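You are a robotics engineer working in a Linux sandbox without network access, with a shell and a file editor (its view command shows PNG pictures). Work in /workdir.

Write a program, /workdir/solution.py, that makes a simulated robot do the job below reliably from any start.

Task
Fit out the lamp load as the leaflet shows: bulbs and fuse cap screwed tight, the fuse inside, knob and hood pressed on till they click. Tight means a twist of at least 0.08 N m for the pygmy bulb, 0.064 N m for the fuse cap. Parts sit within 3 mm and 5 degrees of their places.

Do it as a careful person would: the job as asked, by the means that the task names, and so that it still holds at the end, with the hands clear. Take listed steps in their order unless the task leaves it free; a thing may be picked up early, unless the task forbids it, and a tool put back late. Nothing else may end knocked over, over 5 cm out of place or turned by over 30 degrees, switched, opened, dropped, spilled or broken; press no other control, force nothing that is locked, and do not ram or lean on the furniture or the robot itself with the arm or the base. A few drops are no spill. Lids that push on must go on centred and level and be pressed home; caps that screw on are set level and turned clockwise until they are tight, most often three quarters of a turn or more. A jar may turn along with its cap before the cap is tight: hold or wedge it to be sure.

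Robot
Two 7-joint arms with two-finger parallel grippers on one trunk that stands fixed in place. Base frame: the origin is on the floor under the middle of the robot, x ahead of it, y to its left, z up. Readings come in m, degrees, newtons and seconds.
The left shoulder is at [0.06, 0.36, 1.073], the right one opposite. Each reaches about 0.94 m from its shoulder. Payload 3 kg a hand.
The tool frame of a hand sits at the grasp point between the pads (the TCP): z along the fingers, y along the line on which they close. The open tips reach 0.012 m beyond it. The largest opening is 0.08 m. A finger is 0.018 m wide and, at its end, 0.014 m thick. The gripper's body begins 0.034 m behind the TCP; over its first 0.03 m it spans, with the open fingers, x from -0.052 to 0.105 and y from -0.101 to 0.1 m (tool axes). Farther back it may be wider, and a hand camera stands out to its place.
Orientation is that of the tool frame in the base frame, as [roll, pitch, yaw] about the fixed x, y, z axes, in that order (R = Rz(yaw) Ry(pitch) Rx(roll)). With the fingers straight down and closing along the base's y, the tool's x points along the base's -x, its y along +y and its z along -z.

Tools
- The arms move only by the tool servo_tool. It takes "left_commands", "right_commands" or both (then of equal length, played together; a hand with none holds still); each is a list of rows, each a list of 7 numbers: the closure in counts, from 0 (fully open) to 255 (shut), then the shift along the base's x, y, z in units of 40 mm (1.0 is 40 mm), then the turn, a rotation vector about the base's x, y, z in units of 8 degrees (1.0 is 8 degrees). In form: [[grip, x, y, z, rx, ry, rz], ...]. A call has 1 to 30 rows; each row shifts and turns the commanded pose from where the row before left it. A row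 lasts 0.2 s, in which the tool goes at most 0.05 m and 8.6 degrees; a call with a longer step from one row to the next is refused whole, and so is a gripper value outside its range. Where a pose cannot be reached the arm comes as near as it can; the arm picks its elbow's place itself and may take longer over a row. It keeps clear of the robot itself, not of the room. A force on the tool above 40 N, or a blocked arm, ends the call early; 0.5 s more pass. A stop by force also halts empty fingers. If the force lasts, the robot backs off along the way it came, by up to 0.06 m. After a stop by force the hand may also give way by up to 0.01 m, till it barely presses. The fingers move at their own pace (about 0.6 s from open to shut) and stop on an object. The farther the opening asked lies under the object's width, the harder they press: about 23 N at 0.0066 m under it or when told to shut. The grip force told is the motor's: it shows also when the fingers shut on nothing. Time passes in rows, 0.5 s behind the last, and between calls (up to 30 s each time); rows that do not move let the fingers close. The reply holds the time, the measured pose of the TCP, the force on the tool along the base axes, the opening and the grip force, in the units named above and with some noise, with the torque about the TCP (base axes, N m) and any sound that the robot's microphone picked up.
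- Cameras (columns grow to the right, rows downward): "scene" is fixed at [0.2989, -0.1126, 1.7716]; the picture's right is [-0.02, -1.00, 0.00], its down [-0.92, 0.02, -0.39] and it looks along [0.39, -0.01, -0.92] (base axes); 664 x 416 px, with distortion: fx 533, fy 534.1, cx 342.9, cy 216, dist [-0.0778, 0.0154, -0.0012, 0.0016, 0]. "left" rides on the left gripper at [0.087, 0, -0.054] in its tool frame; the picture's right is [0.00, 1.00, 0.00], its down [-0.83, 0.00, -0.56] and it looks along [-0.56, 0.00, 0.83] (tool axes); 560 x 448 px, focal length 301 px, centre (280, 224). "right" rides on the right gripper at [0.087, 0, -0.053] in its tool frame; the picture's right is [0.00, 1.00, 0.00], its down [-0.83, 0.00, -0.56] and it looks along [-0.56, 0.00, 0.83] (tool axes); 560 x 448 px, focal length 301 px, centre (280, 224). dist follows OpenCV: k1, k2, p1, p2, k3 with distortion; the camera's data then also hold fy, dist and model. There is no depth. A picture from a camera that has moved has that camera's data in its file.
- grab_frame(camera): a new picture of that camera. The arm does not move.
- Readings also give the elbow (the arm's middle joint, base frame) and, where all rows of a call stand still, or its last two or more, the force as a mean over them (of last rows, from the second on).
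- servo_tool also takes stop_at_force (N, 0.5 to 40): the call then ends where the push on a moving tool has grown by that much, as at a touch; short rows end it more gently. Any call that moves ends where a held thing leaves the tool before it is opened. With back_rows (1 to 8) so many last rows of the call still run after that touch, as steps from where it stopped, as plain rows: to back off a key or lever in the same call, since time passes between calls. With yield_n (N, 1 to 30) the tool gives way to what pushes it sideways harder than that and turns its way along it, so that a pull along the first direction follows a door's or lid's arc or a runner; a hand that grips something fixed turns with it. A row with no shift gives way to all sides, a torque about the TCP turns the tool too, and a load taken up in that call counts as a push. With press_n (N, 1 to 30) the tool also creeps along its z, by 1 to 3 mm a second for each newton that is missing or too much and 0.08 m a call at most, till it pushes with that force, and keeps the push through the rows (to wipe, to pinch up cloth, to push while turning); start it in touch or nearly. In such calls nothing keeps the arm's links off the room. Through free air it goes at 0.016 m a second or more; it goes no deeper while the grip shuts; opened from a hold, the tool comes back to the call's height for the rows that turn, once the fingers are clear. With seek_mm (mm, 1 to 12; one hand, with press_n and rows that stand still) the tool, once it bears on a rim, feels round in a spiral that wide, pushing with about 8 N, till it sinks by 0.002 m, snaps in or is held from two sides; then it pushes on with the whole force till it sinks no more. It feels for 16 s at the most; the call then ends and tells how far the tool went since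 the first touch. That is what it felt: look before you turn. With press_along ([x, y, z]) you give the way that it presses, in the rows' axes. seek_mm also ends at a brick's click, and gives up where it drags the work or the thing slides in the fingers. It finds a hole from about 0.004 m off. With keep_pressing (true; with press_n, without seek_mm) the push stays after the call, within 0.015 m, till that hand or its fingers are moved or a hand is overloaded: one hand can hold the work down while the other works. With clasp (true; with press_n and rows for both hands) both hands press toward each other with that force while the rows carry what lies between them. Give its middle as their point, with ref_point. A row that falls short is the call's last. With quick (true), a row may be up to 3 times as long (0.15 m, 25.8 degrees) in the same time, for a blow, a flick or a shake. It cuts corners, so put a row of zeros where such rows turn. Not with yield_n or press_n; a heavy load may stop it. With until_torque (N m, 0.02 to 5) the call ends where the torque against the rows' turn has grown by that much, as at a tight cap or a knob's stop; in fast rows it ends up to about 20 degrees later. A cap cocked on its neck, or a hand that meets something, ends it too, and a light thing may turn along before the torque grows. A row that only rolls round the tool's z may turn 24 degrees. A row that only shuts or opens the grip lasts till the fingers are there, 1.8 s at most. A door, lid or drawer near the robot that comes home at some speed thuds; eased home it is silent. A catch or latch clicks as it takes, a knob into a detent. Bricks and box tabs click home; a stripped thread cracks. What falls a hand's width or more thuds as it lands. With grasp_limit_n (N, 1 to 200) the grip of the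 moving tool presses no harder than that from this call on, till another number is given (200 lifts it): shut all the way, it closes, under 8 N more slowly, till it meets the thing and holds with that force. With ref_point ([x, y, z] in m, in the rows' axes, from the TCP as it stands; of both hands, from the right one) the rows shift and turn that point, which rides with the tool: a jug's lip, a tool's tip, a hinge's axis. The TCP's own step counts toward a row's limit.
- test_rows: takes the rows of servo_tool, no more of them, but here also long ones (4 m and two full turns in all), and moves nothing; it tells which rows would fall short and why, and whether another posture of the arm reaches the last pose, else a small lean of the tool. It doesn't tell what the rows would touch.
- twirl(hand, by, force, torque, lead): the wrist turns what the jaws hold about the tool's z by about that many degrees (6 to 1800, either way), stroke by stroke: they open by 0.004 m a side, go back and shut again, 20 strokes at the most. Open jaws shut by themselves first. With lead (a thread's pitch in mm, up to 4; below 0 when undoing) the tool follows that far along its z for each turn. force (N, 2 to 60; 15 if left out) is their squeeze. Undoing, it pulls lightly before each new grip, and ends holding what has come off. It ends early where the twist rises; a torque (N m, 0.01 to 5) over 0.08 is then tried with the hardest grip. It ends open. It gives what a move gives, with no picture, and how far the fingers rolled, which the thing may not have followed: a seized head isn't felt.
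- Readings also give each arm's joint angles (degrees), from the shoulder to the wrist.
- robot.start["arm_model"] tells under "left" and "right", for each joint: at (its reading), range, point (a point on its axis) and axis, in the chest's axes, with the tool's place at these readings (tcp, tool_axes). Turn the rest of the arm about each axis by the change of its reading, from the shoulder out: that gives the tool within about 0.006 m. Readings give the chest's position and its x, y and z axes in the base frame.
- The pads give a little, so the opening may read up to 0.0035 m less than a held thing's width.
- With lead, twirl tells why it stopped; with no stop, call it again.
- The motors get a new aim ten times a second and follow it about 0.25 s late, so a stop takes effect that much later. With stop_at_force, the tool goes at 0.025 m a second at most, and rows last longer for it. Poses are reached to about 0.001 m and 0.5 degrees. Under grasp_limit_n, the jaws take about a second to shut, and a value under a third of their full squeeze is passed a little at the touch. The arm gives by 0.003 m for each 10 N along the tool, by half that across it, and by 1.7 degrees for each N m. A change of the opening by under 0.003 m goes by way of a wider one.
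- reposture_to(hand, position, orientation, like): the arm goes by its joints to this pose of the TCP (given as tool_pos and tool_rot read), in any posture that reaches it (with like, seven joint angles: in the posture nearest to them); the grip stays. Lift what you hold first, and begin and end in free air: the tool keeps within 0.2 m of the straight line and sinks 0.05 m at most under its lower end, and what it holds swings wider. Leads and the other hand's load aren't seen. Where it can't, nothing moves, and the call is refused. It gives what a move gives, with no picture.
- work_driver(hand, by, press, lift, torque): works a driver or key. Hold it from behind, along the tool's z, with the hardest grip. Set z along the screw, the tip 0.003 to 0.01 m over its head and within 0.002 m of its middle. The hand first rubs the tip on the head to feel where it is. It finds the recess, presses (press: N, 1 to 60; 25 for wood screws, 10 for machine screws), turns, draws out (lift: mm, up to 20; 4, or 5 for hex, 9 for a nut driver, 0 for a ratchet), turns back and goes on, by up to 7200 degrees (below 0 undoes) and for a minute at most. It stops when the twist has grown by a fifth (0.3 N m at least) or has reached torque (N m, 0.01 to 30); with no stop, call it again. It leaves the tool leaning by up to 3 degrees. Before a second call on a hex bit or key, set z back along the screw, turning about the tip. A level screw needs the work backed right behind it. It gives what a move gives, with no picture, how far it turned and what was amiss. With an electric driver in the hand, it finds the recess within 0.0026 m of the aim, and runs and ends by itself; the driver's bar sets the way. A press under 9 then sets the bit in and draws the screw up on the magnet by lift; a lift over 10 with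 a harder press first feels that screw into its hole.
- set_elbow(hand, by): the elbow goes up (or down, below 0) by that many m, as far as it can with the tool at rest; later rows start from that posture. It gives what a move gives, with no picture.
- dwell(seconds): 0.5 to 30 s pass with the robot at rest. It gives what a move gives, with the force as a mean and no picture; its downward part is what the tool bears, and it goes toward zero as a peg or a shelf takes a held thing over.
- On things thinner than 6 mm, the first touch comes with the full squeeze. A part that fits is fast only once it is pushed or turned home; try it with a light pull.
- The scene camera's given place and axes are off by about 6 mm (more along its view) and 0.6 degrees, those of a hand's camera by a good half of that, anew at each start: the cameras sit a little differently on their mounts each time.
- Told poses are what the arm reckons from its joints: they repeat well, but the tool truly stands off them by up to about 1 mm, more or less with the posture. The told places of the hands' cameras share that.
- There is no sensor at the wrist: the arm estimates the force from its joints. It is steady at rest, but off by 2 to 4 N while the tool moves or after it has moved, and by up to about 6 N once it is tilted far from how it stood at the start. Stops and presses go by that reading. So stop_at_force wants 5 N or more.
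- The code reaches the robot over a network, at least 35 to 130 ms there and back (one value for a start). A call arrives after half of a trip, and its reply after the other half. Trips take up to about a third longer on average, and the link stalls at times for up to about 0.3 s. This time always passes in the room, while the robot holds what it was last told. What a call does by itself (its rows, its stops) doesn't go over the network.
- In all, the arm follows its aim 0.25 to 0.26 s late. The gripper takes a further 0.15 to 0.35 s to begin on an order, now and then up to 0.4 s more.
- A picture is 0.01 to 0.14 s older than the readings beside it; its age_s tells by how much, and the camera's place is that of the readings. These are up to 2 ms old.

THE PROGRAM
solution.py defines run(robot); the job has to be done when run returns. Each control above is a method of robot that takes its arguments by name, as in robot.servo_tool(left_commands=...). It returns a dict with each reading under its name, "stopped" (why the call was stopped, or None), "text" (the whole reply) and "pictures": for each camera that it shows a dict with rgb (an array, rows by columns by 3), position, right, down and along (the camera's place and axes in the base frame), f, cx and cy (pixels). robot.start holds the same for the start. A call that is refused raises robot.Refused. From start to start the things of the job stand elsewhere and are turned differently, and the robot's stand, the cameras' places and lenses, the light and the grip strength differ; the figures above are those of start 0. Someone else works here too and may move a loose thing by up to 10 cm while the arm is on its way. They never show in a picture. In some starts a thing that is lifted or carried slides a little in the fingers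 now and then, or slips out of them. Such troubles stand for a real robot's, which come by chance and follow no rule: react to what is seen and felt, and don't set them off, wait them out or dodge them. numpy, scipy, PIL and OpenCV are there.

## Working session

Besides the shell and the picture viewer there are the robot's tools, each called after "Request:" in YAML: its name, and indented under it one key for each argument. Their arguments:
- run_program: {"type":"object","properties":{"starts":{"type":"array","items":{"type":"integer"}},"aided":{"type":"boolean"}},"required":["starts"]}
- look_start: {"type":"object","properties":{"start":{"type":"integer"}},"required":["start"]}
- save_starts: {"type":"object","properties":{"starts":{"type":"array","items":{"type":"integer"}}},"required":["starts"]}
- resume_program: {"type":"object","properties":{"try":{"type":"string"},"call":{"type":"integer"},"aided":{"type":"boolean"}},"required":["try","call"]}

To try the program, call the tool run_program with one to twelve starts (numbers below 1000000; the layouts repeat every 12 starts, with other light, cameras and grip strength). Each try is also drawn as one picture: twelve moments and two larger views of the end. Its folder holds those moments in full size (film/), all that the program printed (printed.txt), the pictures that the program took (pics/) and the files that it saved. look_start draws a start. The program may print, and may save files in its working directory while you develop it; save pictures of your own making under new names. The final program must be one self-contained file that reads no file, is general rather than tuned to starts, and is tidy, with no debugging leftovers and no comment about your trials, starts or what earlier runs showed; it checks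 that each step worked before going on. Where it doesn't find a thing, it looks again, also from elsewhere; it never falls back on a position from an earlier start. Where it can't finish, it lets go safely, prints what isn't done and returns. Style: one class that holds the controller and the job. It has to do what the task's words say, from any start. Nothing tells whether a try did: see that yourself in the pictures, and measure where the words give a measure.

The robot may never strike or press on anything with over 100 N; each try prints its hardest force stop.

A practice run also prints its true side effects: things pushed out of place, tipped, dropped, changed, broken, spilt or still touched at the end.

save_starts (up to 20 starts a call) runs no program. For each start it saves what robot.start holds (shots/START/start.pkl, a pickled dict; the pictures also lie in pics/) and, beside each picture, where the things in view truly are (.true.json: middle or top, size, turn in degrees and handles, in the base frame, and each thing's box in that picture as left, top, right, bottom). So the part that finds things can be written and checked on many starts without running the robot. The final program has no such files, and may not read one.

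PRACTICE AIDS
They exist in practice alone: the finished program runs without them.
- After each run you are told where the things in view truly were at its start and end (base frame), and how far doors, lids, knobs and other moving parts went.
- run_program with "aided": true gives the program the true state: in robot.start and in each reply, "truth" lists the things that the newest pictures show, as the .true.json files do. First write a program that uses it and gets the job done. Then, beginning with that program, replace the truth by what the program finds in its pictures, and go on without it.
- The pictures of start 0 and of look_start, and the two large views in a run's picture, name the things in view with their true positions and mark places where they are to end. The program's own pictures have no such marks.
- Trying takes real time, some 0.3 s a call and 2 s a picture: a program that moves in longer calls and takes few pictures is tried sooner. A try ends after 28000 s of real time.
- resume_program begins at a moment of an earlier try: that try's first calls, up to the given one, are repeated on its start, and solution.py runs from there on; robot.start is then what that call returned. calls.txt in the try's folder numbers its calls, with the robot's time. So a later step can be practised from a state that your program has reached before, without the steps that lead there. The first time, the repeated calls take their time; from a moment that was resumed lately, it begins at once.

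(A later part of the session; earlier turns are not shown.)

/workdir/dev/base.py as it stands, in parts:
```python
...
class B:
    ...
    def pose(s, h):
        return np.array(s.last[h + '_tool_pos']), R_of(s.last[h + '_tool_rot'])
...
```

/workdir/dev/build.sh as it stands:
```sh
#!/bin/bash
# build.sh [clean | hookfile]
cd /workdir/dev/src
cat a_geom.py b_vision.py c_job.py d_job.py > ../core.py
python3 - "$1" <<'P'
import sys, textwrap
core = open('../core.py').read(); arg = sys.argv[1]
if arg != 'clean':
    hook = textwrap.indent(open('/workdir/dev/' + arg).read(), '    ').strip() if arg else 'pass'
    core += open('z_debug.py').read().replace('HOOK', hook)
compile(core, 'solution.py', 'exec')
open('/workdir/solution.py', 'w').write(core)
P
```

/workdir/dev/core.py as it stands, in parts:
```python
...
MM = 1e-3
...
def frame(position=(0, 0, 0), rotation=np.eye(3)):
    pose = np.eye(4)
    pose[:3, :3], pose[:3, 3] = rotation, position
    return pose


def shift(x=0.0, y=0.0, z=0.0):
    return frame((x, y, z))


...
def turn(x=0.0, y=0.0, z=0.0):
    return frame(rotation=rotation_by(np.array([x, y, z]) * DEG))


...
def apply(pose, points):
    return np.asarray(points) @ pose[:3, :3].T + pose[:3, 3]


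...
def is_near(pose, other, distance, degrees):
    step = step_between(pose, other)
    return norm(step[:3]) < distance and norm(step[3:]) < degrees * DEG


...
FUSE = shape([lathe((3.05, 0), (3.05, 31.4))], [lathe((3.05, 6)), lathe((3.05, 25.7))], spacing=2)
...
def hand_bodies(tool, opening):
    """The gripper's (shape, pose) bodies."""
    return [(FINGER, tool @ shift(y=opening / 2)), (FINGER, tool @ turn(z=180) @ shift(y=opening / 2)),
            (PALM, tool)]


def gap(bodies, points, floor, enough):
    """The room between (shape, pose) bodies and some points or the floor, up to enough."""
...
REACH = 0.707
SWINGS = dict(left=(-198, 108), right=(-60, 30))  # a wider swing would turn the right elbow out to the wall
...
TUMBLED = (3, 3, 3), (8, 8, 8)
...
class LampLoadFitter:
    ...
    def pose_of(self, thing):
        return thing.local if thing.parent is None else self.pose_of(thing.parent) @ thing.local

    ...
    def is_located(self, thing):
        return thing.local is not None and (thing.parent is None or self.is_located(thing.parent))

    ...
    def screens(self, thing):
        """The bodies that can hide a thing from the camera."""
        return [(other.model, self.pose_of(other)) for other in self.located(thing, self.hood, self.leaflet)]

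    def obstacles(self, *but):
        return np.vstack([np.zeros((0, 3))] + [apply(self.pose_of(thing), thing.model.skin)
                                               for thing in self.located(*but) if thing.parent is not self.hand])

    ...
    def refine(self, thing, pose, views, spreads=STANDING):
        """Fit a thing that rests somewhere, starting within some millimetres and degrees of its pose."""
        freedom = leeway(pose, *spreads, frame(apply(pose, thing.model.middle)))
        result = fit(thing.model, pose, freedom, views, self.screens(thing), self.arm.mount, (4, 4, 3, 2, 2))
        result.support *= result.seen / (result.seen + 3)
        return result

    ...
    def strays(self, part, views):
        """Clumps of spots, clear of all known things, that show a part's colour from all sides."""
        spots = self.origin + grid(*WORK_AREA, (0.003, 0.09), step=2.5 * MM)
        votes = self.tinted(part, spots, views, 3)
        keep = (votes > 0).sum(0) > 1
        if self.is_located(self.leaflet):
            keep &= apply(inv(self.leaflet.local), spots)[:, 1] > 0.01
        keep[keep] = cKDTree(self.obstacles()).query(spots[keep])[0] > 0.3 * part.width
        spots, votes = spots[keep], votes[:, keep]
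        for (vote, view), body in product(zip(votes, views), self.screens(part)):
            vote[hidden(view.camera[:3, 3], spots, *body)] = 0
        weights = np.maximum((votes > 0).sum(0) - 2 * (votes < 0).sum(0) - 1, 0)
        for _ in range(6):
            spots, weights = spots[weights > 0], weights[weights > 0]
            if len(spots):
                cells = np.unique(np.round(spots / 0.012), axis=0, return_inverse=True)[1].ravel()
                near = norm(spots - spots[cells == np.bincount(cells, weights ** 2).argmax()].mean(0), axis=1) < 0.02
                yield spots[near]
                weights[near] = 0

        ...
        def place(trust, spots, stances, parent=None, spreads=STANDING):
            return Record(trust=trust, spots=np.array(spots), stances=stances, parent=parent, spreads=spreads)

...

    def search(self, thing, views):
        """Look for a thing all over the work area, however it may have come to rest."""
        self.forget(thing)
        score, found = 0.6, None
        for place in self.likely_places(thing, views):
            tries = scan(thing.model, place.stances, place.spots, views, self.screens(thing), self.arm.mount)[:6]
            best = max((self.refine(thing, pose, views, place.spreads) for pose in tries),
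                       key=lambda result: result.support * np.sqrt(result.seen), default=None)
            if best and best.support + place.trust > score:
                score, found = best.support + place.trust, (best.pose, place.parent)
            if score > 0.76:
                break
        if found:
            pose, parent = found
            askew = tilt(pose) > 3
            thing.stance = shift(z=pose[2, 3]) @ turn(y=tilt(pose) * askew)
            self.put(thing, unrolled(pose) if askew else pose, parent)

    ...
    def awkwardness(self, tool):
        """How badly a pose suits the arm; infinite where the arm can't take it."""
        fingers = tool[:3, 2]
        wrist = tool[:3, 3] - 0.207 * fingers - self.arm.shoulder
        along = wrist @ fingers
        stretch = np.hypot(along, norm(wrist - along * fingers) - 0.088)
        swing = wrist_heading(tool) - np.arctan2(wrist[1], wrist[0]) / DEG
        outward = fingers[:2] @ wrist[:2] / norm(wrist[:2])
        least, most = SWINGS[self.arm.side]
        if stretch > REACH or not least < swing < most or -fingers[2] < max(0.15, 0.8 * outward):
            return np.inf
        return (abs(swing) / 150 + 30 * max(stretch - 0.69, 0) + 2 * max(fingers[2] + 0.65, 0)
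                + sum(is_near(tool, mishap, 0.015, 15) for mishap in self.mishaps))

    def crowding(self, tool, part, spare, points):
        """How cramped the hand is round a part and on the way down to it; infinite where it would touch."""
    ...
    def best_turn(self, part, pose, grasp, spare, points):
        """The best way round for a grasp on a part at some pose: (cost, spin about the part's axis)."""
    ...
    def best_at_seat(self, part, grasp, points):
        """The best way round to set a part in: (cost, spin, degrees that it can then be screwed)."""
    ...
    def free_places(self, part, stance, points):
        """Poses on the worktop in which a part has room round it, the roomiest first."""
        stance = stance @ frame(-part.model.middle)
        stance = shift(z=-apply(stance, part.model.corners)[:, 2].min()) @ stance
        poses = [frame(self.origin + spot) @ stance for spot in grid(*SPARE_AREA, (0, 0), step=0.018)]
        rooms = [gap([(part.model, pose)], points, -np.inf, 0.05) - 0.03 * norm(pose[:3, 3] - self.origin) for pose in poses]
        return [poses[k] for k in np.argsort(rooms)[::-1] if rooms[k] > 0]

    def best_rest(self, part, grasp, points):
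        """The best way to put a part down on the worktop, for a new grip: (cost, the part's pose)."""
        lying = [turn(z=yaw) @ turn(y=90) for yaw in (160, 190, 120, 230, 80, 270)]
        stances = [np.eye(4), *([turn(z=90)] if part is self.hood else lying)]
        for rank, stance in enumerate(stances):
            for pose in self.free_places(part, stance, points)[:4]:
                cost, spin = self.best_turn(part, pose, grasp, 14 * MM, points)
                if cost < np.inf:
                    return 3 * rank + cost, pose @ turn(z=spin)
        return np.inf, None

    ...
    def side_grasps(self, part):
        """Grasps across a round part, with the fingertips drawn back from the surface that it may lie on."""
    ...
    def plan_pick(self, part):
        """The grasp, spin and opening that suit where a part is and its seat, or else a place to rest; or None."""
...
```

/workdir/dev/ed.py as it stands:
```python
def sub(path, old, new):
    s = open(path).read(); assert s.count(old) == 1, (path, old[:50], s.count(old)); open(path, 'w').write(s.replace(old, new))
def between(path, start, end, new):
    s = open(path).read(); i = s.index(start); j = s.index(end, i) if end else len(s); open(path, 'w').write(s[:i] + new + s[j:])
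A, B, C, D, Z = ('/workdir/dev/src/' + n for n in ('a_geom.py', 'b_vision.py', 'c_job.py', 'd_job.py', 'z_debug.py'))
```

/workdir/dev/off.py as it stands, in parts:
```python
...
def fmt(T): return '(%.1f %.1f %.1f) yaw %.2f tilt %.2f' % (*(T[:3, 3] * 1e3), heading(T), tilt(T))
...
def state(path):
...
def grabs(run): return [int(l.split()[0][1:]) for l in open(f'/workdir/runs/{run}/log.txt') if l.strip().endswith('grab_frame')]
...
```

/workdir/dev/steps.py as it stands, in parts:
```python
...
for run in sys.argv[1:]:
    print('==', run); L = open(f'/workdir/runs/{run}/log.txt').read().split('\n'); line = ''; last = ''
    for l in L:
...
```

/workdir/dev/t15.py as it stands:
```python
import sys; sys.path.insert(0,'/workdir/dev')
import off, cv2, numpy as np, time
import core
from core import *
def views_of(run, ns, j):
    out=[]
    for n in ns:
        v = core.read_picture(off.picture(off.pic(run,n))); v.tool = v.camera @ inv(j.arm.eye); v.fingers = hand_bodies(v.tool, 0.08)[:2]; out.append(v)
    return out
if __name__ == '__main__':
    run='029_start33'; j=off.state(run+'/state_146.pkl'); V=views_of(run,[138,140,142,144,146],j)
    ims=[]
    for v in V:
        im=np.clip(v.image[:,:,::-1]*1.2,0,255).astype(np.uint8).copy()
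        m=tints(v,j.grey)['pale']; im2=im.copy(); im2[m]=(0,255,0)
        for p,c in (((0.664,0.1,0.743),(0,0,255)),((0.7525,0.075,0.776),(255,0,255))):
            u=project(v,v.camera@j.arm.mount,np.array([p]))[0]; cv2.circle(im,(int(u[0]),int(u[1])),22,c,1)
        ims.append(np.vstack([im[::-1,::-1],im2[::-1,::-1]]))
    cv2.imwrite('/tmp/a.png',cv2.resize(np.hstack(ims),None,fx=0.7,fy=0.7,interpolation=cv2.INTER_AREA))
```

View /tmp/a.png

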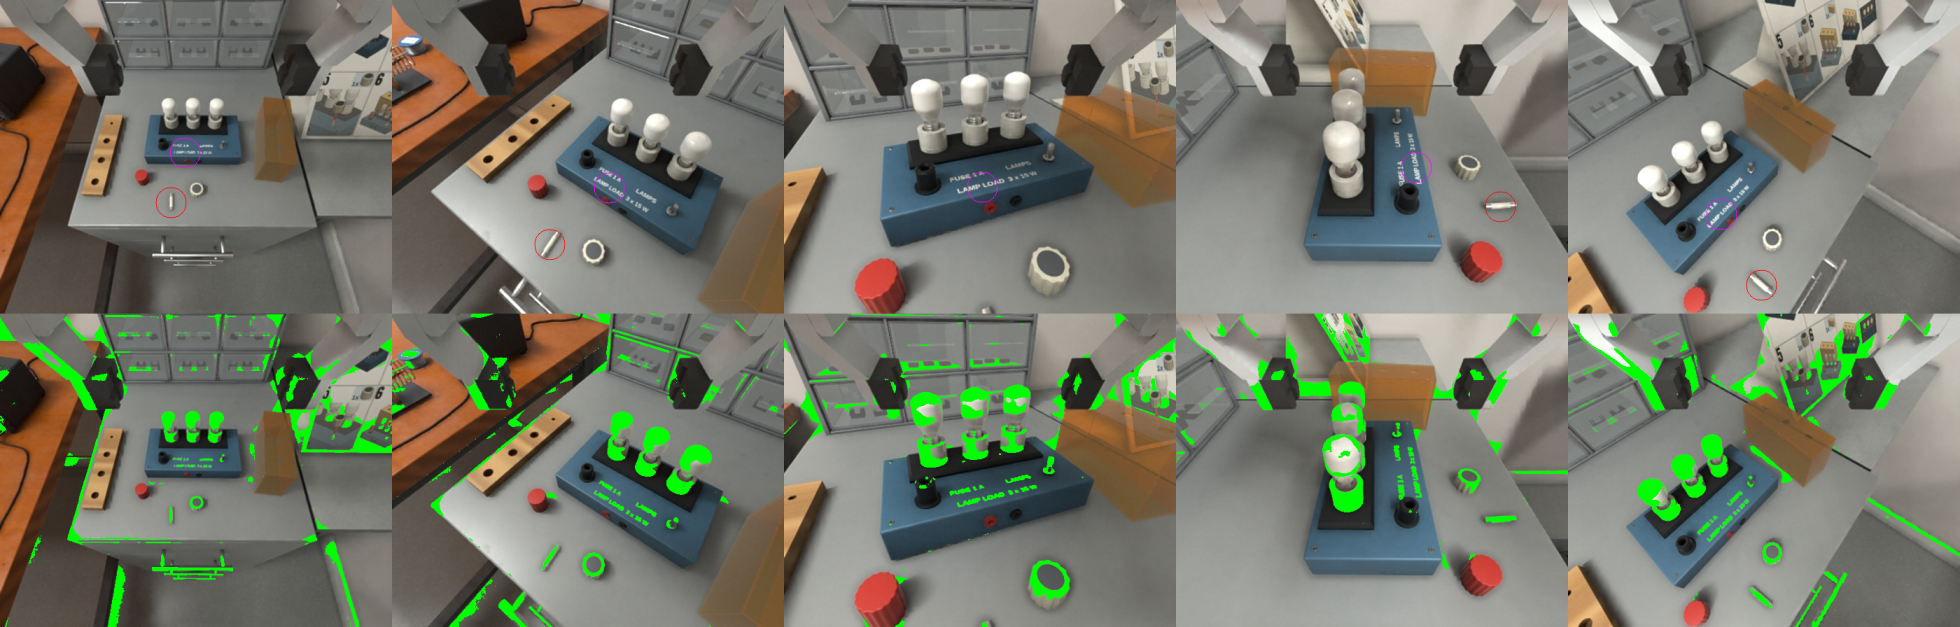

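```bash
cd /workdir/dev; cat > t16.py <<'E'
from t15 import *
import re
def case(run, first):
    g=off.grabs(run); ns=[n for n in g if n>first][:5]
    st=sorted(glob.glob(f'/workdir/runs/{run}/state_*.pkl')); s=[x for x in st if int(x[-7:-4])>=ns[-1]][0]
    j=off.state(s.split('runs/')[1]); V=views_of(run,ns,j); return j,V
import glob
for run in ('029_start33','029_start34','029_start36','029_start38'):
    L=open(f'/workdir/runs/{run}/log.txt').read(); k=L.index('DROP fuse '); first=int(re.search(r'>> survey fuse #(\d+)',L[k:]).group(1))
    print(run, first, re.search(r'TRUE.*',L[k:]).group(0))
    j,V=case(run,first)
    trail = []; refine = j.refine; places = j.likely_places
    def pl(*a):
        for x in places(*a): trail.append([x.trust, 0, 0, '', x.spots.mean(0).round(3), len(x.spots)]); yield x
    def rf(*a):
        r = refine(*a)
        if trail and r.support > trail[-1][1]: trail[-1][1:4] = r.support, r.seen, off.fmt(r.pose@frame(FUSE.middle))
        return r
    j.likely_places, j.refine = pl, rf
    t0=time.time(); j.search(j.fuse,V); print('  %.1fs'%(time.time()-t0), off.fmt(j.pose_of(j.fuse)@frame(FUSE.middle)) if j.is_located(j.fuse) else None)
    for x in trail: print('   %.2f+%.2f/%d %s %s %d'%tuple(x))
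E
python3 t16.py
```

```text
029_start33 136 TRUE [([0.664, 0.1, 0.743], 90)] 
  12.9s (752.8 74.7 775.6) yaw 88.92 tilt 91.41
   0.13+0.29/28 (699.5 246.7 759.4) yaw 0.00 tilt 0.00 [0.7   0.246 0.744] 1
   0.13+0.15/27 (746.3 245.2 759.3) yaw -0.00 tilt 0.00 [0.747 0.245 0.744] 1
   0.13+0.28/25 (793.6 243.8 759.3) yaw 0.01 tilt 0.00 [0.794 0.244 0.744] 1
   0.13+0.29/35 (841.0 242.8 759.3) yaw 0.01 tilt 0.00 [0.841 0.243 0.744] 1
   0.02+0.31/84 (766.3 118.5 794.9) yaw -90.31 tilt 0.13 [0.767 0.118 0.783] 9
   -0.03+0.61/73 (811.7 15.2 806.5) yaw -64.05 tilt 114.18 [0.802 0.023 0.805] 327
   -0.03+0.52/112 (818.2 112.2 808.2) yaw 9.78 tilt 107.38 [0.804 0.107 0.805] 318
   -0.03+0.48/103 (824.6 -132.3 822.9) yaw -3.59 tilt 88.54 [ 0.838 -0.137  0.822] 104
   -0.03+0.81/66 (753.2 39.4 774.3) yaw -92.94 tilt 84.16 [0.763 0.033 0.78 ] 112
   -0.03+0.51/105 (807.5 58.8 806.2) yaw -58.37 tilt 115.98 [0.803 0.065 0.805] 328
   -0.03+0.83/100 (752.8 74.7 775.6) yaw 88.91 tilt 91.41 [0.758 0.083 0.783] 157
029_start34 197 TRUE [([0.671, -0.021, 0.743], 90)] 
  12.6s (752.2 75.4 774.7) yaw -90.96 tilt 88.44
   0.13+0.26/35 (711.7 199.2 758.8) yaw -0.01 tilt 0.00 [0.713 0.199 0.743] 1
   0.13+0.19/74 (758.8 203.9 758.9) yaw 0.02 tilt 0.00 [0.759 0.204 0.743] 1
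   0.13+0.23/73 (806.3 207.8 758.7) yaw -0.01 tilt 0.00 [0.806 0.208 0.743] 1
   0.13+0.17/70 (853.5 212.8 759.0) yaw -0.01 tilt 0.00 [0.853 0.212 0.743] 1
   0.02+0.42/100 (765.5 118.5 796.6) yaw -89.85 tilt 0.17 [0.766 0.118 0.782] 9
   -0.03+0.72/164 (671.5 -20.7 742.5) yaw 16.26 tilt 89.19 [ 0.672 -0.018  0.747] 175
   -0.03+0.51/117 (803.9 16.9 809.5) yaw 120.22 tilt 58.66 [0.802 0.023 0.803] 379
   -0.03+0.53/137 (808.9 101.5 808.3) yaw -41.08 tilt 108.83 [0.804 0.108 0.804] 322
   -0.03+0.50/111 (810.7 56.8 804.9) yaw 108.34 tilt 64.86 [0.802 0.065 0.803] 320
   -0.03+0.77/99 (752.4 38.9 774.4) yaw 91.03 tilt 88.60 [0.762 0.032 0.78 ] 127
   -0.03+0.79/104 (752.2 75.4 774.7) yaw -90.98 tilt 88.44 [0.757 0.084 0.782] 199
029_start36 139 TRUE [([0.667, 0.139, 0.743], 90)] 
  14.3s None
   0.13+0.14/26 (695.9 216.8 759.1) yaw 0.01 tilt 0.00 [0.696 0.217 0.743] 1
   0.13+0.21/26 (742.4 219.4 759.2) yaw -0.01 tilt 0.00 [0.743 0.219 0.743] 1
   0.13+0.29/51 (789.2 222.1 759.2) yaw -0.01 tilt 0.01 [0.789 0.221 0.743] 1
   0.13+0.20/59 (836.6 223.1 759.2) yaw 0.01 tilt 0.01 [0.836 0.223 0.743] 1
   0.02+0.38/112 (765.2 117.4 799.3) yaw -90.07 tilt 0.20 [0.766 0.118 0.783] 9
   -0.03+0.54/77 (810.8 15.9 806.4) yaw -66.43 tilt 115.08 [0.801 0.024 0.804] 367
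   -0.03+0.52/66 (819.1 109.5 803.7) yaw -168.21 tilt 54.02 [0.803 0.108 0.804] 330
   -0.03+0.55/82 (920.2 -160.1 752.4) yaw 179.71 tilt 89.46 [ 0.917 -0.158  0.766] 129
   -0.03+0.40/133 (691.3 -6.6 765.5) yaw 112.71 tilt 55.73 [ 0.685 -0.008  0.763] 211
   -0.03+0.48/126 (805.8 67.1 800.3) yaw 102.62 tilt 8.10 [0.801 0.065 0.803] 313
   -0.03+0.45/91 (819.3 -62.6 759.5) yaw -0.22 tilt 3.80 [ 0.816 -0.06   0.762] 126
029_start38 150 TRUE [([0.69, 0.081, 0.743], 90)] 
  13.4s (752.8 46.8 775.4) yaw 90.13 tilt 89.88
   0.13+0.21/27 (727.4 226.9 758.8) yaw -0.00 tilt 0.00 [0.728 0.226 0.743] 1
   0.13+0.32/27 (773.8 231.2 758.8) yaw -0.01 tilt 0.00 [0.774 0.231 0.743] 1
   0.13+0.29/30 (821.1 235.7 759.0) yaw 0.01 tilt 0.00 [0.821 0.236 0.743] 1
   0.13+0.23/39 (868.3 240.6 759.2) yaw -0.01 tilt 0.00 [0.868 0.24  0.743] 1
   0.02+0.33/97 (766.1 118.5 796.2) yaw -89.48 tilt 0.27 [0.766 0.118 0.783] 9
   -0.03+0.67/65 (816.1 110.5 804.8) yaw -157.30 tilt 51.05 [0.804 0.109 0.804] 294
   -0.03+0.54/74 (922.2 -159.9 752.5) yaw -175.29 tilt 92.89 [ 0.917 -0.155  0.767] 214
   -0.03+0.54/143 (806.3 26.5 803.8) yaw -0.35 tilt 177.67 [0.803 0.024 0.804] 311
   -0.03+0.50/68 (839.0 -128.6 833.0) yaw 117.07 tilt 117.44 [ 0.838 -0.129  0.828] 41
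   -0.03+0.57/136 (805.9 67.2 803.9) yaw -0.73 tilt 177.94 [0.803 0.065 0.805] 294
   -0.03+0.76/99 (752.8 46.8 775.4) yaw 90.13 tilt 89.88 [0.761 0.035 0.78 ] 106
```

```bash
cd /workdir/dev; python3 - <<'E'
import sys; sys.path.insert(0,'/workdir/dev')
from ed import *
sub(C, """        weights = np.maximum((votes > 0).sum(0) - 2 * (votes < 0).sum(0) - 1, 0)
""", """        weights = np.maximum((votes > 0).sum(0) - 2 * (votes < 0).sum(0) - 1, 0)
        weights[spots[:, 2] < self.floor + part.width] *= 3
""")
sub(C, """            best = max((self.refine(thing, pose, views, place.spreads) for pose in tries),
                       key=lambda result: result.support * np.sqrt(result.seen), default=None)
""", """            fits = [self.refine(thing, pose, views, place.spreads) for pose in tries]
            fits = [result for result in fits if place.spreads is not TUMBLED or not self.is_buried(thing, result.pose)]
            best = max(fits, key=lambda result: result.support * np.sqrt(result.seen), default=None)
""")
sub(C, """    def search(self, thing, views):
""", """    def is_buried(self, part, pose):
        \"\"\"Whether a pose lies within another thing, as it does where a fit has caught on lettering.\"\"\"
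        return gap(self.screens(part), apply(pose, [part.model.middle]), -np.inf, 2 * MM) < MM

    def search(self, thing, views):
""")
E
./build.sh; python3 t16.py | cut -c1-110 | grep -v "0.13+"
cat > t17.py <<'E'
import sys; sys.path.insert(0,'/workdir/dev')
import off, numpy as np
from core import *
j=off.state('029_start33/state_242.pkl'); part=j.knob
pose=j.pose_of(part); print(off.fmt(pose)); points=j.obstacles(part)
for cost,g in j.side_grasps(part):
    lean=np.degrees(np.arctan2(g[0,2],-g[2,2]))
    print('%.0f'%lean, j.best_turn(part,pose,g,14*MM,points), [(round(j.awkwardness(pose@turn(z=s)@g),2), round(j.crowding(pose@turn(z=s)@g,part,5*MM,points),2)) for s in (0,180)], j.best_at_seat(part,g,points))
E
python3 t17.py
```

```text
029_start33 136 TRUE [([0.664, 0.1, 0.743], 90)] 
  13.3s (664.6 99.2 743.2) yaw -176.69 tilt 90.28
   0.02+0.31/84 (766.3 118.5 794.9) yaw -90.31 tilt 0.13 [0.767 0.118 0.783] 9
   -0.03+0.75/145 (664.6 99.2 743.2) yaw -176.69 tilt 90.28 [0.665 0.1   0.747] 89
   -0.03+0.61/73 (811.7 15.2 806.5) yaw -64.05 tilt 114.18 [0.802 0.023 0.805] 327
   -0.03+0.52/112 (818.2 112.2 808.2) yaw 9.78 tilt 107.38 [0.804 0.107 0.805] 318
   -0.03+0.48/103 (824.6 -132.3 822.9) yaw -3.59 tilt 88.54 [ 0.838 -0.137  0.822] 104
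   -0.03+0.81/66 (753.2 39.4 774.3) yaw -92.94 tilt 84.16 [0.763 0.033 0.78 ] 112
   -0.03+0.51/105 (807.5 58.8 806.2) yaw -58.37 tilt 115.98 [0.803 0.065 0.805] 328
029_start34 197 TRUE [([0.671, -0.021, 0.743], 90)] 
  12.9s (671.5 -20.7 742.5) yaw 16.23 tilt 89.19
   0.02+0.42/100 (765.5 118.5 796.6) yaw -89.85 tilt 0.17 [0.766 0.118 0.782] 9
   -0.03+0.72/164 (671.5 -20.7 742.5) yaw 16.26 tilt 89.19 [ 0.672 -0.018  0.747] 175
   -0.03+0.51/117 (803.9 16.9 809.5) yaw 120.22 tilt 58.66 [0.802 0.023 0.803] 379
   -0.03+0.40/55 (623.8 264.0 739.3) yaw 89.81 tilt 89.82 [0.626 0.266 0.75 ] 352
   -0.03+0.53/137 (808.9 101.5 808.3) yaw -41.08 tilt 108.83 [0.804 0.108 0.804] 322
   -0.03+0.50/111 (810.7 56.8 804.9) yaw 108.34 tilt 64.86 [0.802 0.065 0.803] 320
   -0.03+0.77/99 (752.4 38.9 774.4) yaw 91.03 tilt 88.60 [0.762 0.032 0.78 ] 127
029_start36 139 TRUE [([0.667, 0.139, 0.743], 90)] 
  12.8s (666.5 138.6 743.3) yaw 1.88 tilt 89.03
   0.02+0.38/112 (765.2 117.4 799.3) yaw -90.07 tilt 0.20 [0.766 0.118 0.783] 9
   -0.03+0.74/117 (666.5 138.6 743.3) yaw 1.86 tilt 89.03 [0.668 0.14  0.748] 92
   -0.03+0.45/91 (819.4 -62.6 758.5) yaw -0.37 tilt 3.49 [ 0.825 -0.065  0.75 ] 113
   -0.03+0.54/77 (810.8 15.9 806.4) yaw -66.43 tilt 115.08 [0.801 0.024 0.804] 367
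   -0.03+0.52/66 (819.1 109.5 803.7) yaw -168.21 tilt 54.02 [0.803 0.108 0.804] 330
   -0.03+0.55/82 (920.2 -160.1 752.4) yaw 179.71 tilt 89.46 [ 0.917 -0.158  0.766] 129
   -0.03+0.40/133 (691.3 -6.6 765.5) yaw 112.71 tilt 55.73 [ 0.685 -0.008  0.763] 211
029_start38 150 TRUE [([0.69, 0.081, 0.743], 90)] 
  4.2s (690.6 81.1 743.5) yaw -90.70 tilt 89.90
   0.02+0.33/97 (766.1 118.5 796.2) yaw -89.48 tilt 0.27 [0.766 0.118 0.783] 9
   -0.03+0.80/203 (690.6 81.1 743.5) yaw -90.70 tilt 89.90 [0.689 0.081 0.75 ] 145
(678.0 56.6 752.5) yaw 161.64 tilt 89.84
-140 (inf, 0) [(inf, inf), (inf, inf)] (inf, 0, 0)
-135 (inf, 0) [(inf, inf), (inf, inf)] (inf, 0, 0)
-130 (inf, 0) [(inf, inf), (inf, inf)] (inf, 0, 0)
-125 (inf, 0) [(inf, inf), (inf, inf)] (inf, 0, 0)
-120 (inf, 0) [(inf, inf), (inf, np.float64(1.2))] (inf, 0, 0)
-115 (np.float64(0.7034078744899833), 180) [(inf, inf), (np.float64(0.11), np.float64(0.59))] (inf, 0, 0)
-110 (np.float64(0.640925240461166), 180) [(inf, inf), (np.float64(0.05), np.float64(0.59))] (inf, 0, 0)
-105 (np.float64(0.6427809299957141), 180) [(inf, inf), (np.float64(0.05), np.float64(0.59))] (inf, 0, 0)
-100 (np.float64(0.6447699671750462), 180) [(inf, inf), (np.float64(0.05), np.float64(0.59))] (inf, 0, 0)
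-95 (np.float64(0.6468975794171933), 180) [(inf, inf), (np.float64(0.05), np.float64(0.6))] (inf, 0, 0)
-90 (np.float64(0.6491693772560363), 180) [(inf, inf), (np.float64(0.05), np.float64(0.6))] (inf, 0, 0)
-85 (np.float64(0.6300707052411582), 180) [(inf, inf), (np.float64(0.05), np.float64(0.58))] (inf, 0, 0)
-80 (np.float64(0.6324121569688), 180) [(inf, inf), (np.float64(0.06), np.float64(0.58))] (inf, 0, 0)
-75 (np.float64(0.6347710596225115), 180) [(inf, inf), (np.float64(0.06), np.float64(0.58))] (inf, 0, 0)
-70 (np.float64(0.637145927562677), 180) [(inf, inf), (np.float64(0.06), np.float64(0.58))] (inf, 0, 0)
-65 (np.float64(0.6395311660345858), 180) [(inf, inf), (np.float64(0.06), np.float64(0.58))] (inf, 0, 0)
-60 (np.float64(0.9176579793137724), 180) [(inf, inf), (np.float64(0.06), np.float64(0.85))] (inf, 0, 0)
-55 (inf, 0) [(inf, inf), (np.float64(0.06), inf)] (inf, 0, 0)
-50 (inf, 0) [(inf, inf), (np.float64(0.07), inf)] (inf, 0, 0)
-45 (inf, 0) [(inf, inf), (np.float64(0.07), inf)] (inf, 0, 0)
-40 (inf, 0) [(inf, inf), (np.float64(0.08), inf)] (inf, 0, 0)
40 (np.float64(1.7213481805874045), 0) [(np.float64(1.14), np.float64(0.58)), (inf, inf)] (inf, 0, 0)
45 (np.float64(1.7125400903721946), 0) [(np.float64(1.13), np.float64(0.58)), (inf, inf)] (inf, 0, 0)
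50 (np.float64(1.7138308518737058), 0) [(np.float64(1.13), np.float64(0.58)), (inf, inf)] (inf, 0, 0)
55 (np.float64(1.7151153817355802), 0) [(np.float64(1.14), np.float64(0.58)), (inf, inf)] (inf, 0, 0)
60 (np.float64(1.7163675594325032), 0) [(np.float64(1.14), np.float64(0.58)), (inf, inf)] (inf, 0, 0)
65 (np.float64(1.7175632900943105), 0) [(np.float64(1.14), np.float64(0.58)), (inf, inf)] (inf, 0, 0)
70 (np.float64(1.7186806588335592), 0) [(np.float64(1.14), np.float64(0.58)), (inf, inf)] (inf, 0, 0)
75 (np.float64(1.7196997812147732), 0) [(np.float64(1.14), np.float64(0.58)), (inf, inf)] (inf, 0, 0)
80 (np.float64(1.7206024306847085), 0) [(np.float64(1.14), np.float64(0.58)), (inf, inf)] (inf, 0, 0)
85 (np.float64(1.721371491289751), 0) [(np.float64(1.15), np.float64(0.58)), (inf, inf)] (inf, 0, 0)
90 (np.float64(1.743415544907446), 0) [(np.float64(1.15), np.float64(0.6)), (inf, inf)] (inf, 0, 0)
95 (np.float64(1.7439346213784097), 0) [(np.float64(1.15), np.float64(0.6)), (inf, inf)] (inf, 0, 0)
100 (np.float64(2.3261978895581645), 0) [(np.float64(1.15), np.float64(1.18)), (inf, inf)] (inf, 0, 0)
105 (inf, 0) [(np.float64(1.15), inf), (inf, inf)] (inf, 0, 0)
110 (inf, 0) [(np.float64(1.15), inf), (inf, inf)] (inf, 0, 0)
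115 (inf, 0) [(np.float64(1.22), inf), (inf, inf)] (inf, 0, 0)
120 (inf, 0) [(inf, inf), (inf, inf)] (inf, 0, 0)
125 (inf, 0) [(inf, inf), (inf, inf)] (inf, 0, 0)
130 (inf, 0) [(inf, inf), (inf, inf)] (inf, 0, 0)
135 (inf, 0) [(inf, inf), (inf, inf)] (inf, 0, 0)
140 (inf, 0) [(inf, inf), (inf, inf)] (inf, 0, 0)
```

```bash
cd /workdir/dev; grep -n "pick knob #242" -A22 ../runs/029_start33/log.txt | cut -c1-200; cat >> t17.py <<'E'
print()
for cost,g in j.side_grasps(part):
    lean=np.degrees(np.arctan2(g[0,2],-g[2,2]))
    if 0<lean<70:
        c,p=j.best_rest(part,g,points); print('%.0f'%lean, c, p is not None and off.fmt(p))
        for pose in j.free_places(part,np.eye(4),points)[:4]: print('    ',off.fmt(pose), j.best_turn(part,pose,g,14*MM,points))
E
python3 t17.py | tail -32
```

```text
455:>> pick knob #242 514s wall 632
456-   #243 528s servo13  (665.5 61.0 802.1) 5/-19 F 2.7 1.8 0.3 Mz -0.04 E(354 360 1215) w38.1 0.0 off -0.1 0.3 0.5|0.1 0.0 -0.2 
457-   #244 grab_frame
458- track knob -> True 0.93/103 0.93/103 (677.4 56.7 752.5) h160.7 t89.8  err(1.1 -0.5 0.5) true yaw 72.0 tilt 86 
459-   #245 529s servo2  (665.3 60.8 788.9) 5/-20 F 1.0 1.0 1.5 Mz 0.0 E(358 358 1208) w38.1 0.0 off 0.3 -0.2 0.3|0.1 0.1 -0.2 
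460-   #246 531s servo7 {'stop_at_force': 8} (665.2 61.2 756.7) 5/-20 F 2.2 1.1 2.5 Mz 0.07 E(365 352 1189) w38.1 0.0 off 0.2 0.2 0.1|0.1 0.1 -0.2 
461-   #247 532s servo1  (665.2 61.2 757.0) 5/-20 F 2.4 1.3 2.5 Mz 0.04 E(365 352 1190) w38.1 0.1 off 0.2 0.2 0.4|0.1 -0.0 -0.2 
462-   #248 grab_frame
463- track knob -> True 0.84/148 0.84/148 (677.6 56.4 752.2) h161.1 t89.8  err(1.3 -0.7 0.2) true yaw 72.0 tilt 86 
464- track knob -> True 0.89/251 0.89/251 (677.6 56.5 752.2) h161.1 t89.8  err(1.3 -0.7 0.3) true yaw 72.0 tilt 86 
465-   #249 533s servo2  (665.3 61.2 757.0) 5/-19 F 2.0 1.3 2.5 Mz 0.0 E(365 352 1190) w38.1 0.0 off 0.1 0.4 0.7|0.1 -0.1 -0.1 
466-   #250 534s servo1 {'grasp_limit_n': 200} (665.2 61.1 756.0) 5/-19 F 0.4 0.7 2.2 Mz -0.04 E(366 355 1187) w24.1 21.1 off 0.0 0.3 -0.3|0.1 -0.1 -0.1 
467->> set_in knob #250 534s wall 644
468->> put_down knob #250 534s wall 644
469-   #251 536s servo7  (666.0 61.7 768.6) 5/-20 F 1.0 0.2 0.5 Mz 0.05 E(363 357 1194) w24.1 20.9 off -0.2 0.3 0.7|0.1 0.1 0.1 
470-   #252 538s servo7 {'stop_at_force': 7} (665.7 60.9 755.1) 5/-20 F 0.5 -0.4 1.2 Mz 0.08 E(366 354 1187) w24.1 21.0 off -0.5 -0.5 -0.3|0.1 0.1 0.1 
471-   #253 540s servo1  (666.5 61.2 755.5) 5/-20 F 0.4 -0.1 0.6 Mz 0.06 E(366 354 1186) w38.0 0.1 off 0.3 -0.2 0.1|0.1 0.1 -0.4 
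472-   #254 541s servo5  (666.1 61.9 800.2) 5/-20 F 1.2 0.0 1.7 Mz -0.06 E(354 360 1214) w38.0 0.0 off -0.1 0.5 -0.2|0.1 0.1 -0.4 
473->> survey knob #254 541s wall 650
474-   #255 545s servo15  (627.0 49.6 1066.8) -5/-0 F 1.0 -0.4 1.0 Mz -0.12 E(278 356 1317) w80.0 0.1 off -0.4 -0.0 0.4|-0.2 0.1 -0.4 
475-   #256 grab_frame
476- track case -> True 0.93/294 0.93/294 (796.2 59.5 739.8) h-0.9 t0.0  err(0.2 -0.5 1.6) true yaw -91.0 tilt 0 
477- track rack -> True 0.98/198 0.98/198 (769.4 244.5 739.7) h-1.5 t0.1  err(-0.6 -0.6 -0.3) true yaw -92.0 tilt 0 
140 (inf, 0) [(inf, inf), (inf, inf)] (inf, 0, 0)

40 4.9242520731586685 (678.6 56.9 752.2) yaw 160.00 tilt 90.00
     (670.4 59.9 740.1) yaw -0.00 tilt 0.00 (inf, 0)
     (670.4 79.9 740.1) yaw -0.00 tilt 0.00 (inf, 0)
     (670.4 39.9 740.1) yaw -0.00 tilt 0.00 (inf, 0)
     (670.4 99.9 740.1) yaw -0.00 tilt 0.00 (inf, 0)
45 4.91119130545951 (678.6 56.9 752.2) yaw 160.00 tilt 90.00
     (670.4 59.9 740.1) yaw -0.00 tilt 0.00 (inf, 0)
     (670.4 79.9 740.1) yaw -0.00 tilt 0.00 (inf, 0)
     (670.4 39.9 740.1) yaw -0.00 tilt 0.00 (inf, 0)
     (670.4 99.9 740.1) yaw -0.00 tilt 0.00 (inf, 0)
50 4.912596215253567 (678.6 56.9 752.2) yaw 160.00 tilt 90.00
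     (670.4 59.9 740.1) yaw -0.00 tilt 0.00 (inf, 0)
     (670.4 79.9 740.1) yaw -0.00 tilt 0.00 (inf, 0)
     (670.4 39.9 740.1) yaw -0.00 tilt 0.00 (inf, 0)
     (670.4 99.9 740.1) yaw -0.00 tilt 0.00 (inf, 0)
55 4.91402039251256 (678.6 56.9 752.2) yaw 160.00 tilt 90.00
     (670.4 59.9 740.1) yaw -0.00 tilt 0.00 (inf, 0)
     (670.4 79.9 740.1) yaw -0.00 tilt 0.00 (inf, 0)
     (670.4 39.9 740.1) yaw -0.00 tilt 0.00 (inf, 0)
     (670.4 99.9 740.1) yaw -0.00 tilt 0.00 (inf, 0)
60 4.91544452169349 (678.6 56.9 752.2) yaw 160.00 tilt 90.00
     (670.4 59.9 740.1) yaw -0.00 tilt 0.00 (inf, 0)
     (670.4 79.9 740.1) yaw -0.00 tilt 0.00 (inf, 0)
     (670.4 39.9 740.1) yaw -0.00 tilt 0.00 (inf, 0)
     (670.4 99.9 740.1) yaw -0.00 tilt 0.00 (inf, 0)
65 4.916851834814507 (678.6 56.9 752.2) yaw 160.00 tilt 90.00
     (670.4 59.9 740.1) yaw -0.00 tilt 0.00 (inf, 0)
     (670.4 79.9 740.1) yaw -0.00 tilt 0.00 (inf, 0)
     (670.4 39.9 740.1) yaw -0.00 tilt 0.00 (inf, 0)
     (670.4 99.9 740.1) yaw -0.00 tilt 0.00 (inf, 0)
```

```bash
cd /workdir/dev; cat > t17.py <<'E'
import sys; sys.path.insert(0,'/workdir/dev')
import off, numpy as np
from core import *
j=off.state('029_start33/state_242.pkl'); part=j.knob
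points=j.obstacles(part)
for cost,g in j.side_grasps(part):
    lean=np.degrees(np.arctan2(g[0,2],-g[2,2]))
    if 0<lean<52:
        pose=j.free_places(part,np.eye(4),points)[0]; print('%.0f'%lean, off.fmt(g))
        for spin in (-90,-60,-30,0,30):
            tool=pose@turn(z=spin)@g
            print('   ',spin, j.awkwardness(tool), [round(gap([b],points,j.floor,0.05)*1e3,1) for b in hand_bodies(tool,0.038)], [round(apply(b[1],b[0].corners)[:,2].min()*1e3,1) for b in hand_bodies(tool,0.038)])
E
python3 t17.py | tail -32
```

```text
40 (-5.9 0.0 19.8) yaw -0.00 tilt 140.00
    -90 0.5013703440849291 [np.float64(4.8), np.float64(4.8), 0.0] [np.float64(744.9), np.float64(744.9), np.float64(723.3)]
    -60 0.2774056581397708 [np.float64(4.8), np.float64(4.8), 0.0] [np.float64(744.9), np.float64(744.9), np.float64(723.3)]
    -30 0.03194788096945106 [np.float64(4.8), np.float64(4.8), 0.0] [np.float64(744.9), np.float64(744.9), np.float64(723.3)]
    0 0.21656266577314823 [np.float64(4.8), np.float64(4.8), 0.0] [np.float64(744.9), np.float64(744.9), np.float64(723.3)]
    30 0.44684153341169425 [np.float64(4.8), np.float64(4.8), 0.0] [np.float64(744.9), np.float64(744.9), np.float64(723.3)]
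45 (-6.1 0.0 18.9) yaw -0.00 tilt 135.00
    -90 0.5093417517845549 [np.float64(4.1), np.float64(4.1), 0.0] [np.float64(744.2), np.float64(744.2), np.float64(712.3)]
    -60 0.28354575265590737 [np.float64(4.1), np.float64(4.1), 0.0] [np.float64(744.2), np.float64(744.2), np.float64(712.3)]
    -30 0.03276684545783918 [np.float64(4.1), np.float64(4.1), 0.0] [np.float64(744.2), np.float64(744.2), np.float64(712.3)]
    0 0.22164147925723185 [np.float64(4.1), np.float64(4.1), 0.0] [np.float64(744.2), np.float64(744.2), np.float64(712.3)]
    30 0.4546733778664581 [np.float64(4.1), np.float64(4.1), 0.0] [np.float64(744.2), np.float64(744.2), np.float64(712.3)]
50 (-6.3 0.0 18.0) yaw -0.00 tilt 130.00
    -90 0.5310871441784093 [np.float64(3.4), np.float64(3.4), 0.0] [np.float64(743.5), np.float64(743.5), np.float64(701.8)]
    -60 0.3037482442211299 [np.float64(3.4), np.float64(3.4), 0.0] [np.float64(743.5), np.float64(743.5), np.float64(701.8)]
    -30 0.04797369409452055 [np.float64(3.4), np.float64(3.4), 0.0] [np.float64(743.5), np.float64(743.5), np.float64(701.8)]
    0 0.2408715086339397 [np.float64(3.4), np.float64(3.4), 0.0] [np.float64(743.5), np.float64(743.5), np.float64(701.8)]
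    30 0.4763345714666883 [np.float64(3.4), np.float64(3.4), 0.0] [np.float64(743.5), np.float64(743.5), np.float64(701.8)]
```

```bash
cd /workdir/dev; grep -n "pick fuse cap #200" -B3 -A42 ../runs/029_start38/log.txt | cut -c1-230
```

```text
380- track knob -> True 0.90/303 0.90/303 (661.3 31.1 739.2) h1.5 t0.0  err(0.3 0.1 -1.1) true yaw -114.0 tilt 0 
381- search fuse cap -> None 0.39/273 0.38/347 0.39/310 0.35/383 0.53/26 0.57/29 0.26/463 (704.2 171.2 750.6) h163.6 t89.1  err(0.4 -0.0 -1.2) true yaw 69.0 tilt 89 cpu 4.3
382- plan_pick fuse cap ->   (704.2 171.2 750.6) h163.6 t89.1  err(0.4 -0.0 -1.2) true yaw 69.0 tilt 89 
383:>> pick fuse cap #200 412s wall 512
384-   #201 423s servo26  (680.1 174.0 828.7) -47/168 F 3.0 -0.4 -2.4 Mz -0.07 E(298 233 1257) w37.8 0.1 off 1.4 -4.8 26.6|0.8 1.9 5.3 
385->> survey fuse cap #201 423s wall 519
386-   #202 430s servo30  (626.6 49.1 1066.0) -5/0 F 0.1 -2.4 -0.4 Mz -0.25 E(170 109 1251) w79.8 0.1 off 0.6 -0.7 -0.3|0.1 0.0 0.1 
387-   #203 430s servo1  (626.6 49.1 1066.1) -5/0 F 0.0 -2.4 -0.5 Mz -0.25 E(170 109 1251) w79.8 0.1 off 0.6 -0.7 -0.2|0.1 0.0 0.1 
388-   #204 grab_frame
389- track case -> True 0.91/323 0.91/323 (794.5 60.8 739.6) h0.2 t0.0  err(-1.5 0.8 1.4) true yaw -90.0 tilt 0 
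390- track rack -> True 0.97/186 0.97/186 (796.1 233.0 739.8) h5.8 t0.1  err(-0.9 0.0 -0.2) true yaw -84.0 tilt 0 
391- track hood -> True 0.92/115 0.91/115 (769.1 -110.8 739.3) h-3.6 t0.1  err(-0.8 1.2 -0.7) true yaw -3.0 tilt 0 
392- track fuse cap -> True 0.94/46 0.94/46 (703.7 171.7 750.6) h163.4 t89.1  err(-0.1 0.5 -1.2) true yaw 69.0 tilt 89 
393- track knob -> True 0.93/38 0.93/38 (660.4 31.3 740.3) h1.5 t0.0  err(-0.6 0.3 0.0) true yaw -114.0 tilt 0 
394- plan_pick fuse cap ->   (703.7 171.7 750.6) h163.4 t89.1  err(-0.1 0.5 -1.2) true yaw 69.0 tilt 89 
395->> pick fuse cap #204 430s wall 526
396-   #205 437s servo30  (678.6 174.2 832.9) -47/169 F 2.7 -1.1 -1.1 Mz 0.07 E(296 234 1261) w37.9 0.0 off 0.5 -5.1 30.8|0.6 2.2 5.7 
397-   #206 438s servo1  (678.7 174.1 832.7) -47/169 F 3.3 -1.1 -0.5 Mz 0.03 E(296 234 1261) w37.9 0.0 off 0.6 -5.2 30.6|0.6 2.3 5.8 
398->> survey fuse cap #206 438s wall 532
399-   #207 444s servo30  (625.3 49.7 1066.2) -5/-0 F 2.7 -1.4 2.0 Mz -0.12 E(170 109 1250) w80.0 0.0 off -0.7 -0.1 -0.1|0.2 0.4 -0.1 
400-   #208 445s servo1  (625.3 49.7 1066.3) -5/-0 F 2.4 -1.7 1.8 Mz -0.12 E(170 109 1250) w80.0 0.1 off -0.7 -0.1 -0.0|0.2 0.4 -0.1 
401-   #209 grab_frame
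402- track case -> True 0.93/322 0.93/322 (794.5 60.9 739.6) h0.2 t0.0  err(-1.5 0.9 1.4) true yaw -90.0 tilt 0 
403- track rack -> True 0.97/186 0.97/186 (796.2 233.2 739.8) h5.8 t0.1  err(-0.8 0.2 -0.2) true yaw -84.0 tilt 0 
404- track hood -> True 0.88/115 0.88/115 (769.1 -110.6 739.3) h-3.6 t0.1  err(-0.8 1.4 -0.7) true yaw -3.0 tilt 0 
405- track fuse cap -> True 0.90/45 0.90/45 (703.8 171.8 750.6) h163.1 t89.1  err(-0.0 0.6 -1.2) true yaw 69.0 tilt 89 
406- track knob -> True 0.90/37 0.90/37 (660.4 31.4 740.3) h1.5 t0.0  err(-0.6 0.4 0.0) true yaw -114.0 tilt 0 
407- plan_pick fuse cap ->   (703.8 171.8 750.6) h163.1 t89.1  err(-0.0 0.6 -1.2) true yaw 69.0 tilt 89 
408->> pick fuse cap #209 445s wall 537
409-   #210 451s servo30  (677.1 174.7 833.8) -47/170 F 3.9 -1.6 -0.5 Mz 0.09 E(293 229 1260) w38.1 0.1 off -1.2 -4.8 31.7|0.6 1.6 7.5 
410-   #211 452s servo2  (677.1 174.5 833.6) -47/170 F 3.3 -1.5 -1.0 Mz 0.14 E(293 229 1260) w38.1 0.0 off -1.2 -5.0 31.5|0.5 1.7 7.5 
411->> survey fuse cap #211 452s wall 542
412-   #212 459s servo30  (625.8 49.8 1066.6) -5/0 F 1.4 -1.2 -0.9 Mz -0.13 E(168 106 1247) w80.0 0.0 off -0.2 0.0 0.3|0.0 -0.2 -0.0 
413-   #213 460s servo1  (625.8 49.8 1066.6) -5/0 F 1.3 -1.0 -0.9 Mz -0.11 E(168 106 1247) w80.0 0.0 off -0.2 0.0 0.3|0.0 -0.2 -0.0 
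414-   #214 grab_frame
415- track case -> True 0.94/322 0.94/322 (794.3 60.9 739.7) h0.3 t0.0  err(-1.7 0.9 1.5) true yaw -90.0 tilt 0 
416- track rack -> True 0.96/186 0.96/186 (796.0 233.1 739.9) h5.8 t0.0  err(-1.0 0.1 -0.1) true yaw -84.0 tilt 0 
417- track hood -> True 0.92/115 0.92/115 (769.0 -110.8 739.3) h-3.7 t0.1  err(-1.0 1.2 -0.7) true yaw -3.0 tilt 0 
418- track fuse cap -> True 0.94/46 0.94/46 (703.6 171.5 750.6) h162.9 t89.1  err(-0.2 0.4 -1.2) true yaw 69.0 tilt 89 
419- track knob -> True 0.93/38 0.93/38 (660.2 31.3 740.3) h1.5 t0.0  err(-0.8 0.3 0.0) true yaw -114.0 tilt 0 
420- plan_pick fuse cap ->   (703.6 171.5 750.6) h162.9 t89.1  err(-0.2 0.4 -1.2) true yaw 69.0 tilt 89 
421->> pick fuse cap #214 460s wall 548
422-   #215 466s servo30  (677.3 174.9 833.6) -47/170 F 3.6 0.4 -1.7 Mz -0.1 E(294 232 1262) w38.1 0.1 off -0.8 -4.5 31.5|0.6 2.1 7.1 
423-   #216 467s servo2  (677.3 174.4 833.4) -47/170 F 3.4 0.9 -1.8 Mz -0.11 E(294 232 1262) w38.1 0.1 off -0.8 -5.0 31.3|0.5 2.2 7.0 
424->> survey fuse cap #216 467s wall 554
425-   #217 474s servo30  (625.7 49.6 1066.2) -5/0 F 0.5 -3.0 -0.6 Mz -0.23 E(170 107 1248) w79.8 0.1 off -0.3 -0.2 -0.1|0.3 0.2 0.1 
```

```bash
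cd /workdir/dev; python3 - <<'E'
import sys; sys.path.insert(0,'/workdir/dev')
from ed import *
sub(D, """        least, most = SWINGS[self.arm.side]
        if stretch > REACH or not least < swing < most or -fingers[2] < max(0.15, 0.8 * outward):
            return np.inf
        return (abs(swing) / 150 + 30 * max(stretch - 0.69, 0) + 2 * max(fingers[2] + 0.65, 0)
                + sum(is_near(tool, mishap, 0.015, 15) for mishap in self.mishaps))
""", """        least, most = SWINGS[self.arm.side]
        failures = sum(is_near(tool, mishap, 0.015, 15) for mishap in self.mishaps)
        if stretch > REACH or not least < swing < most or -fingers[2] < max(0.15, 0.8 * outward) or failures > 2:
            return np.inf
        return abs(swing) / 150 + 30 * max(stretch - 0.69, 0) + 2 * max(fingers[2] + 0.65, 0) + failures
""")
between(D, "    def best_rest(self, part, grasp, points):", "        for rank, stance in enumerate(stances):", '''    def rests(self, part):
        """The stances in which a part may be put down, the best first; a squat one rights itself from a slant."""
        if part is self.hood:
            return [np.eye(4), turn(z=90)]
        lying = [turn(z=yaw) @ turn(y=90) for yaw in (160, 190, 120, 230, 80, 270)]
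        slanting = [turn(z=yaw) @ turn(y=25) for yaw in (160, -20, 120, -60)]
        return [np.eye(4), *slanting, *lying] if part is self.cap or part is self.knob else lying

    def best_rest(self, part, grasp, points):
        """The best way to put a part down on the worktop, for a new grip: (cost, the part's pose)."""
''')
sub(D, "enumerate(stances):\n            for pose in self.free", "enumerate(self.rests(part)):\n            for pose in self.free")
E
./build.sh h_lay.py; cat > t17.py <<'E'
import sys; sys.path.insert(0,'/workdir/dev')
import off, numpy as np, time
from core import *
for st,name in (('029_start33/state_242.pkl','knob'),('029_start36/state_237.pkl','knob'),('029_start34/state_234.pkl','cap'),('029_start38/state_214.pkl','cap'),('029_start33/state_146.pkl','fuse')):
    j=off.state(st); part=getattr(j,name)
    if name=='fuse': part.local=shift(.6646,.0992,.7432)@turn(z=-176.7)@turn(y=90)@frame(-FUSE.middle)
    t0=time.time(); plan=j.plan_pick(part); print(st, off.fmt(j.pose_of(part)), '%.1fs'%(time.time()-t0))
    if plan:
        g=plan[0]; points=j.obstacles(part); c,p=j.best_rest(part,g,points)
        print('   lean %.0f'%np.degrees(np.arctan2(g[0,2],-g[2,2])), plan[1:], j.best_at_seat(part,g,points), c, p is not None and off.fmt(p))
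E
python3 t17.py
```

```text
029_start33/state_242.pkl (678.0 56.6 752.5) yaw 161.64 tilt 89.84 6.2s
   lean 45 (0, 0.038) (inf, 0, 0) 6.0461113564152456 (666.9 61.2 745.2) yaw -20.00 tilt 25.00
029_start36/state_237.pkl (674.9 79.7 751.9) yaw -142.75 tilt 85.72 5.2s
   lean -55 (180, 0.038) (inf, 0, 0) 4.721336314092783 (673.1 78.3 745.0) yaw -20.00 tilt 25.00
029_start34/state_234.pkl (662.7 -69.2 750.6) yaw 53.45 tilt 90.75 2.4s
029_start38/state_214.pkl (703.6 171.5 750.6) yaw 162.95 tilt 89.09 0.5s
   lean -60 (180, 0.0285) (np.float64(4.3402199064412805), 170, 0) 7.188075631119385 (664.6 122.0 745.4) yaw 160.00 tilt 25.00
029_start33/state_146.pkl (680.3 100.1 743.2) yaw -176.70 tilt 90.00 0.1s
   lean -80 (180, 0.02) (np.float64(2.5816837399448302), 190, 0) 2.9460106894648908 (685.1 -5.5 743.1) yaw -20.00 tilt 90.00
```

```bash
cd /workdir/dev; ./build.sh; cp -r src old/src_v2b
```

```text
(no output)
```

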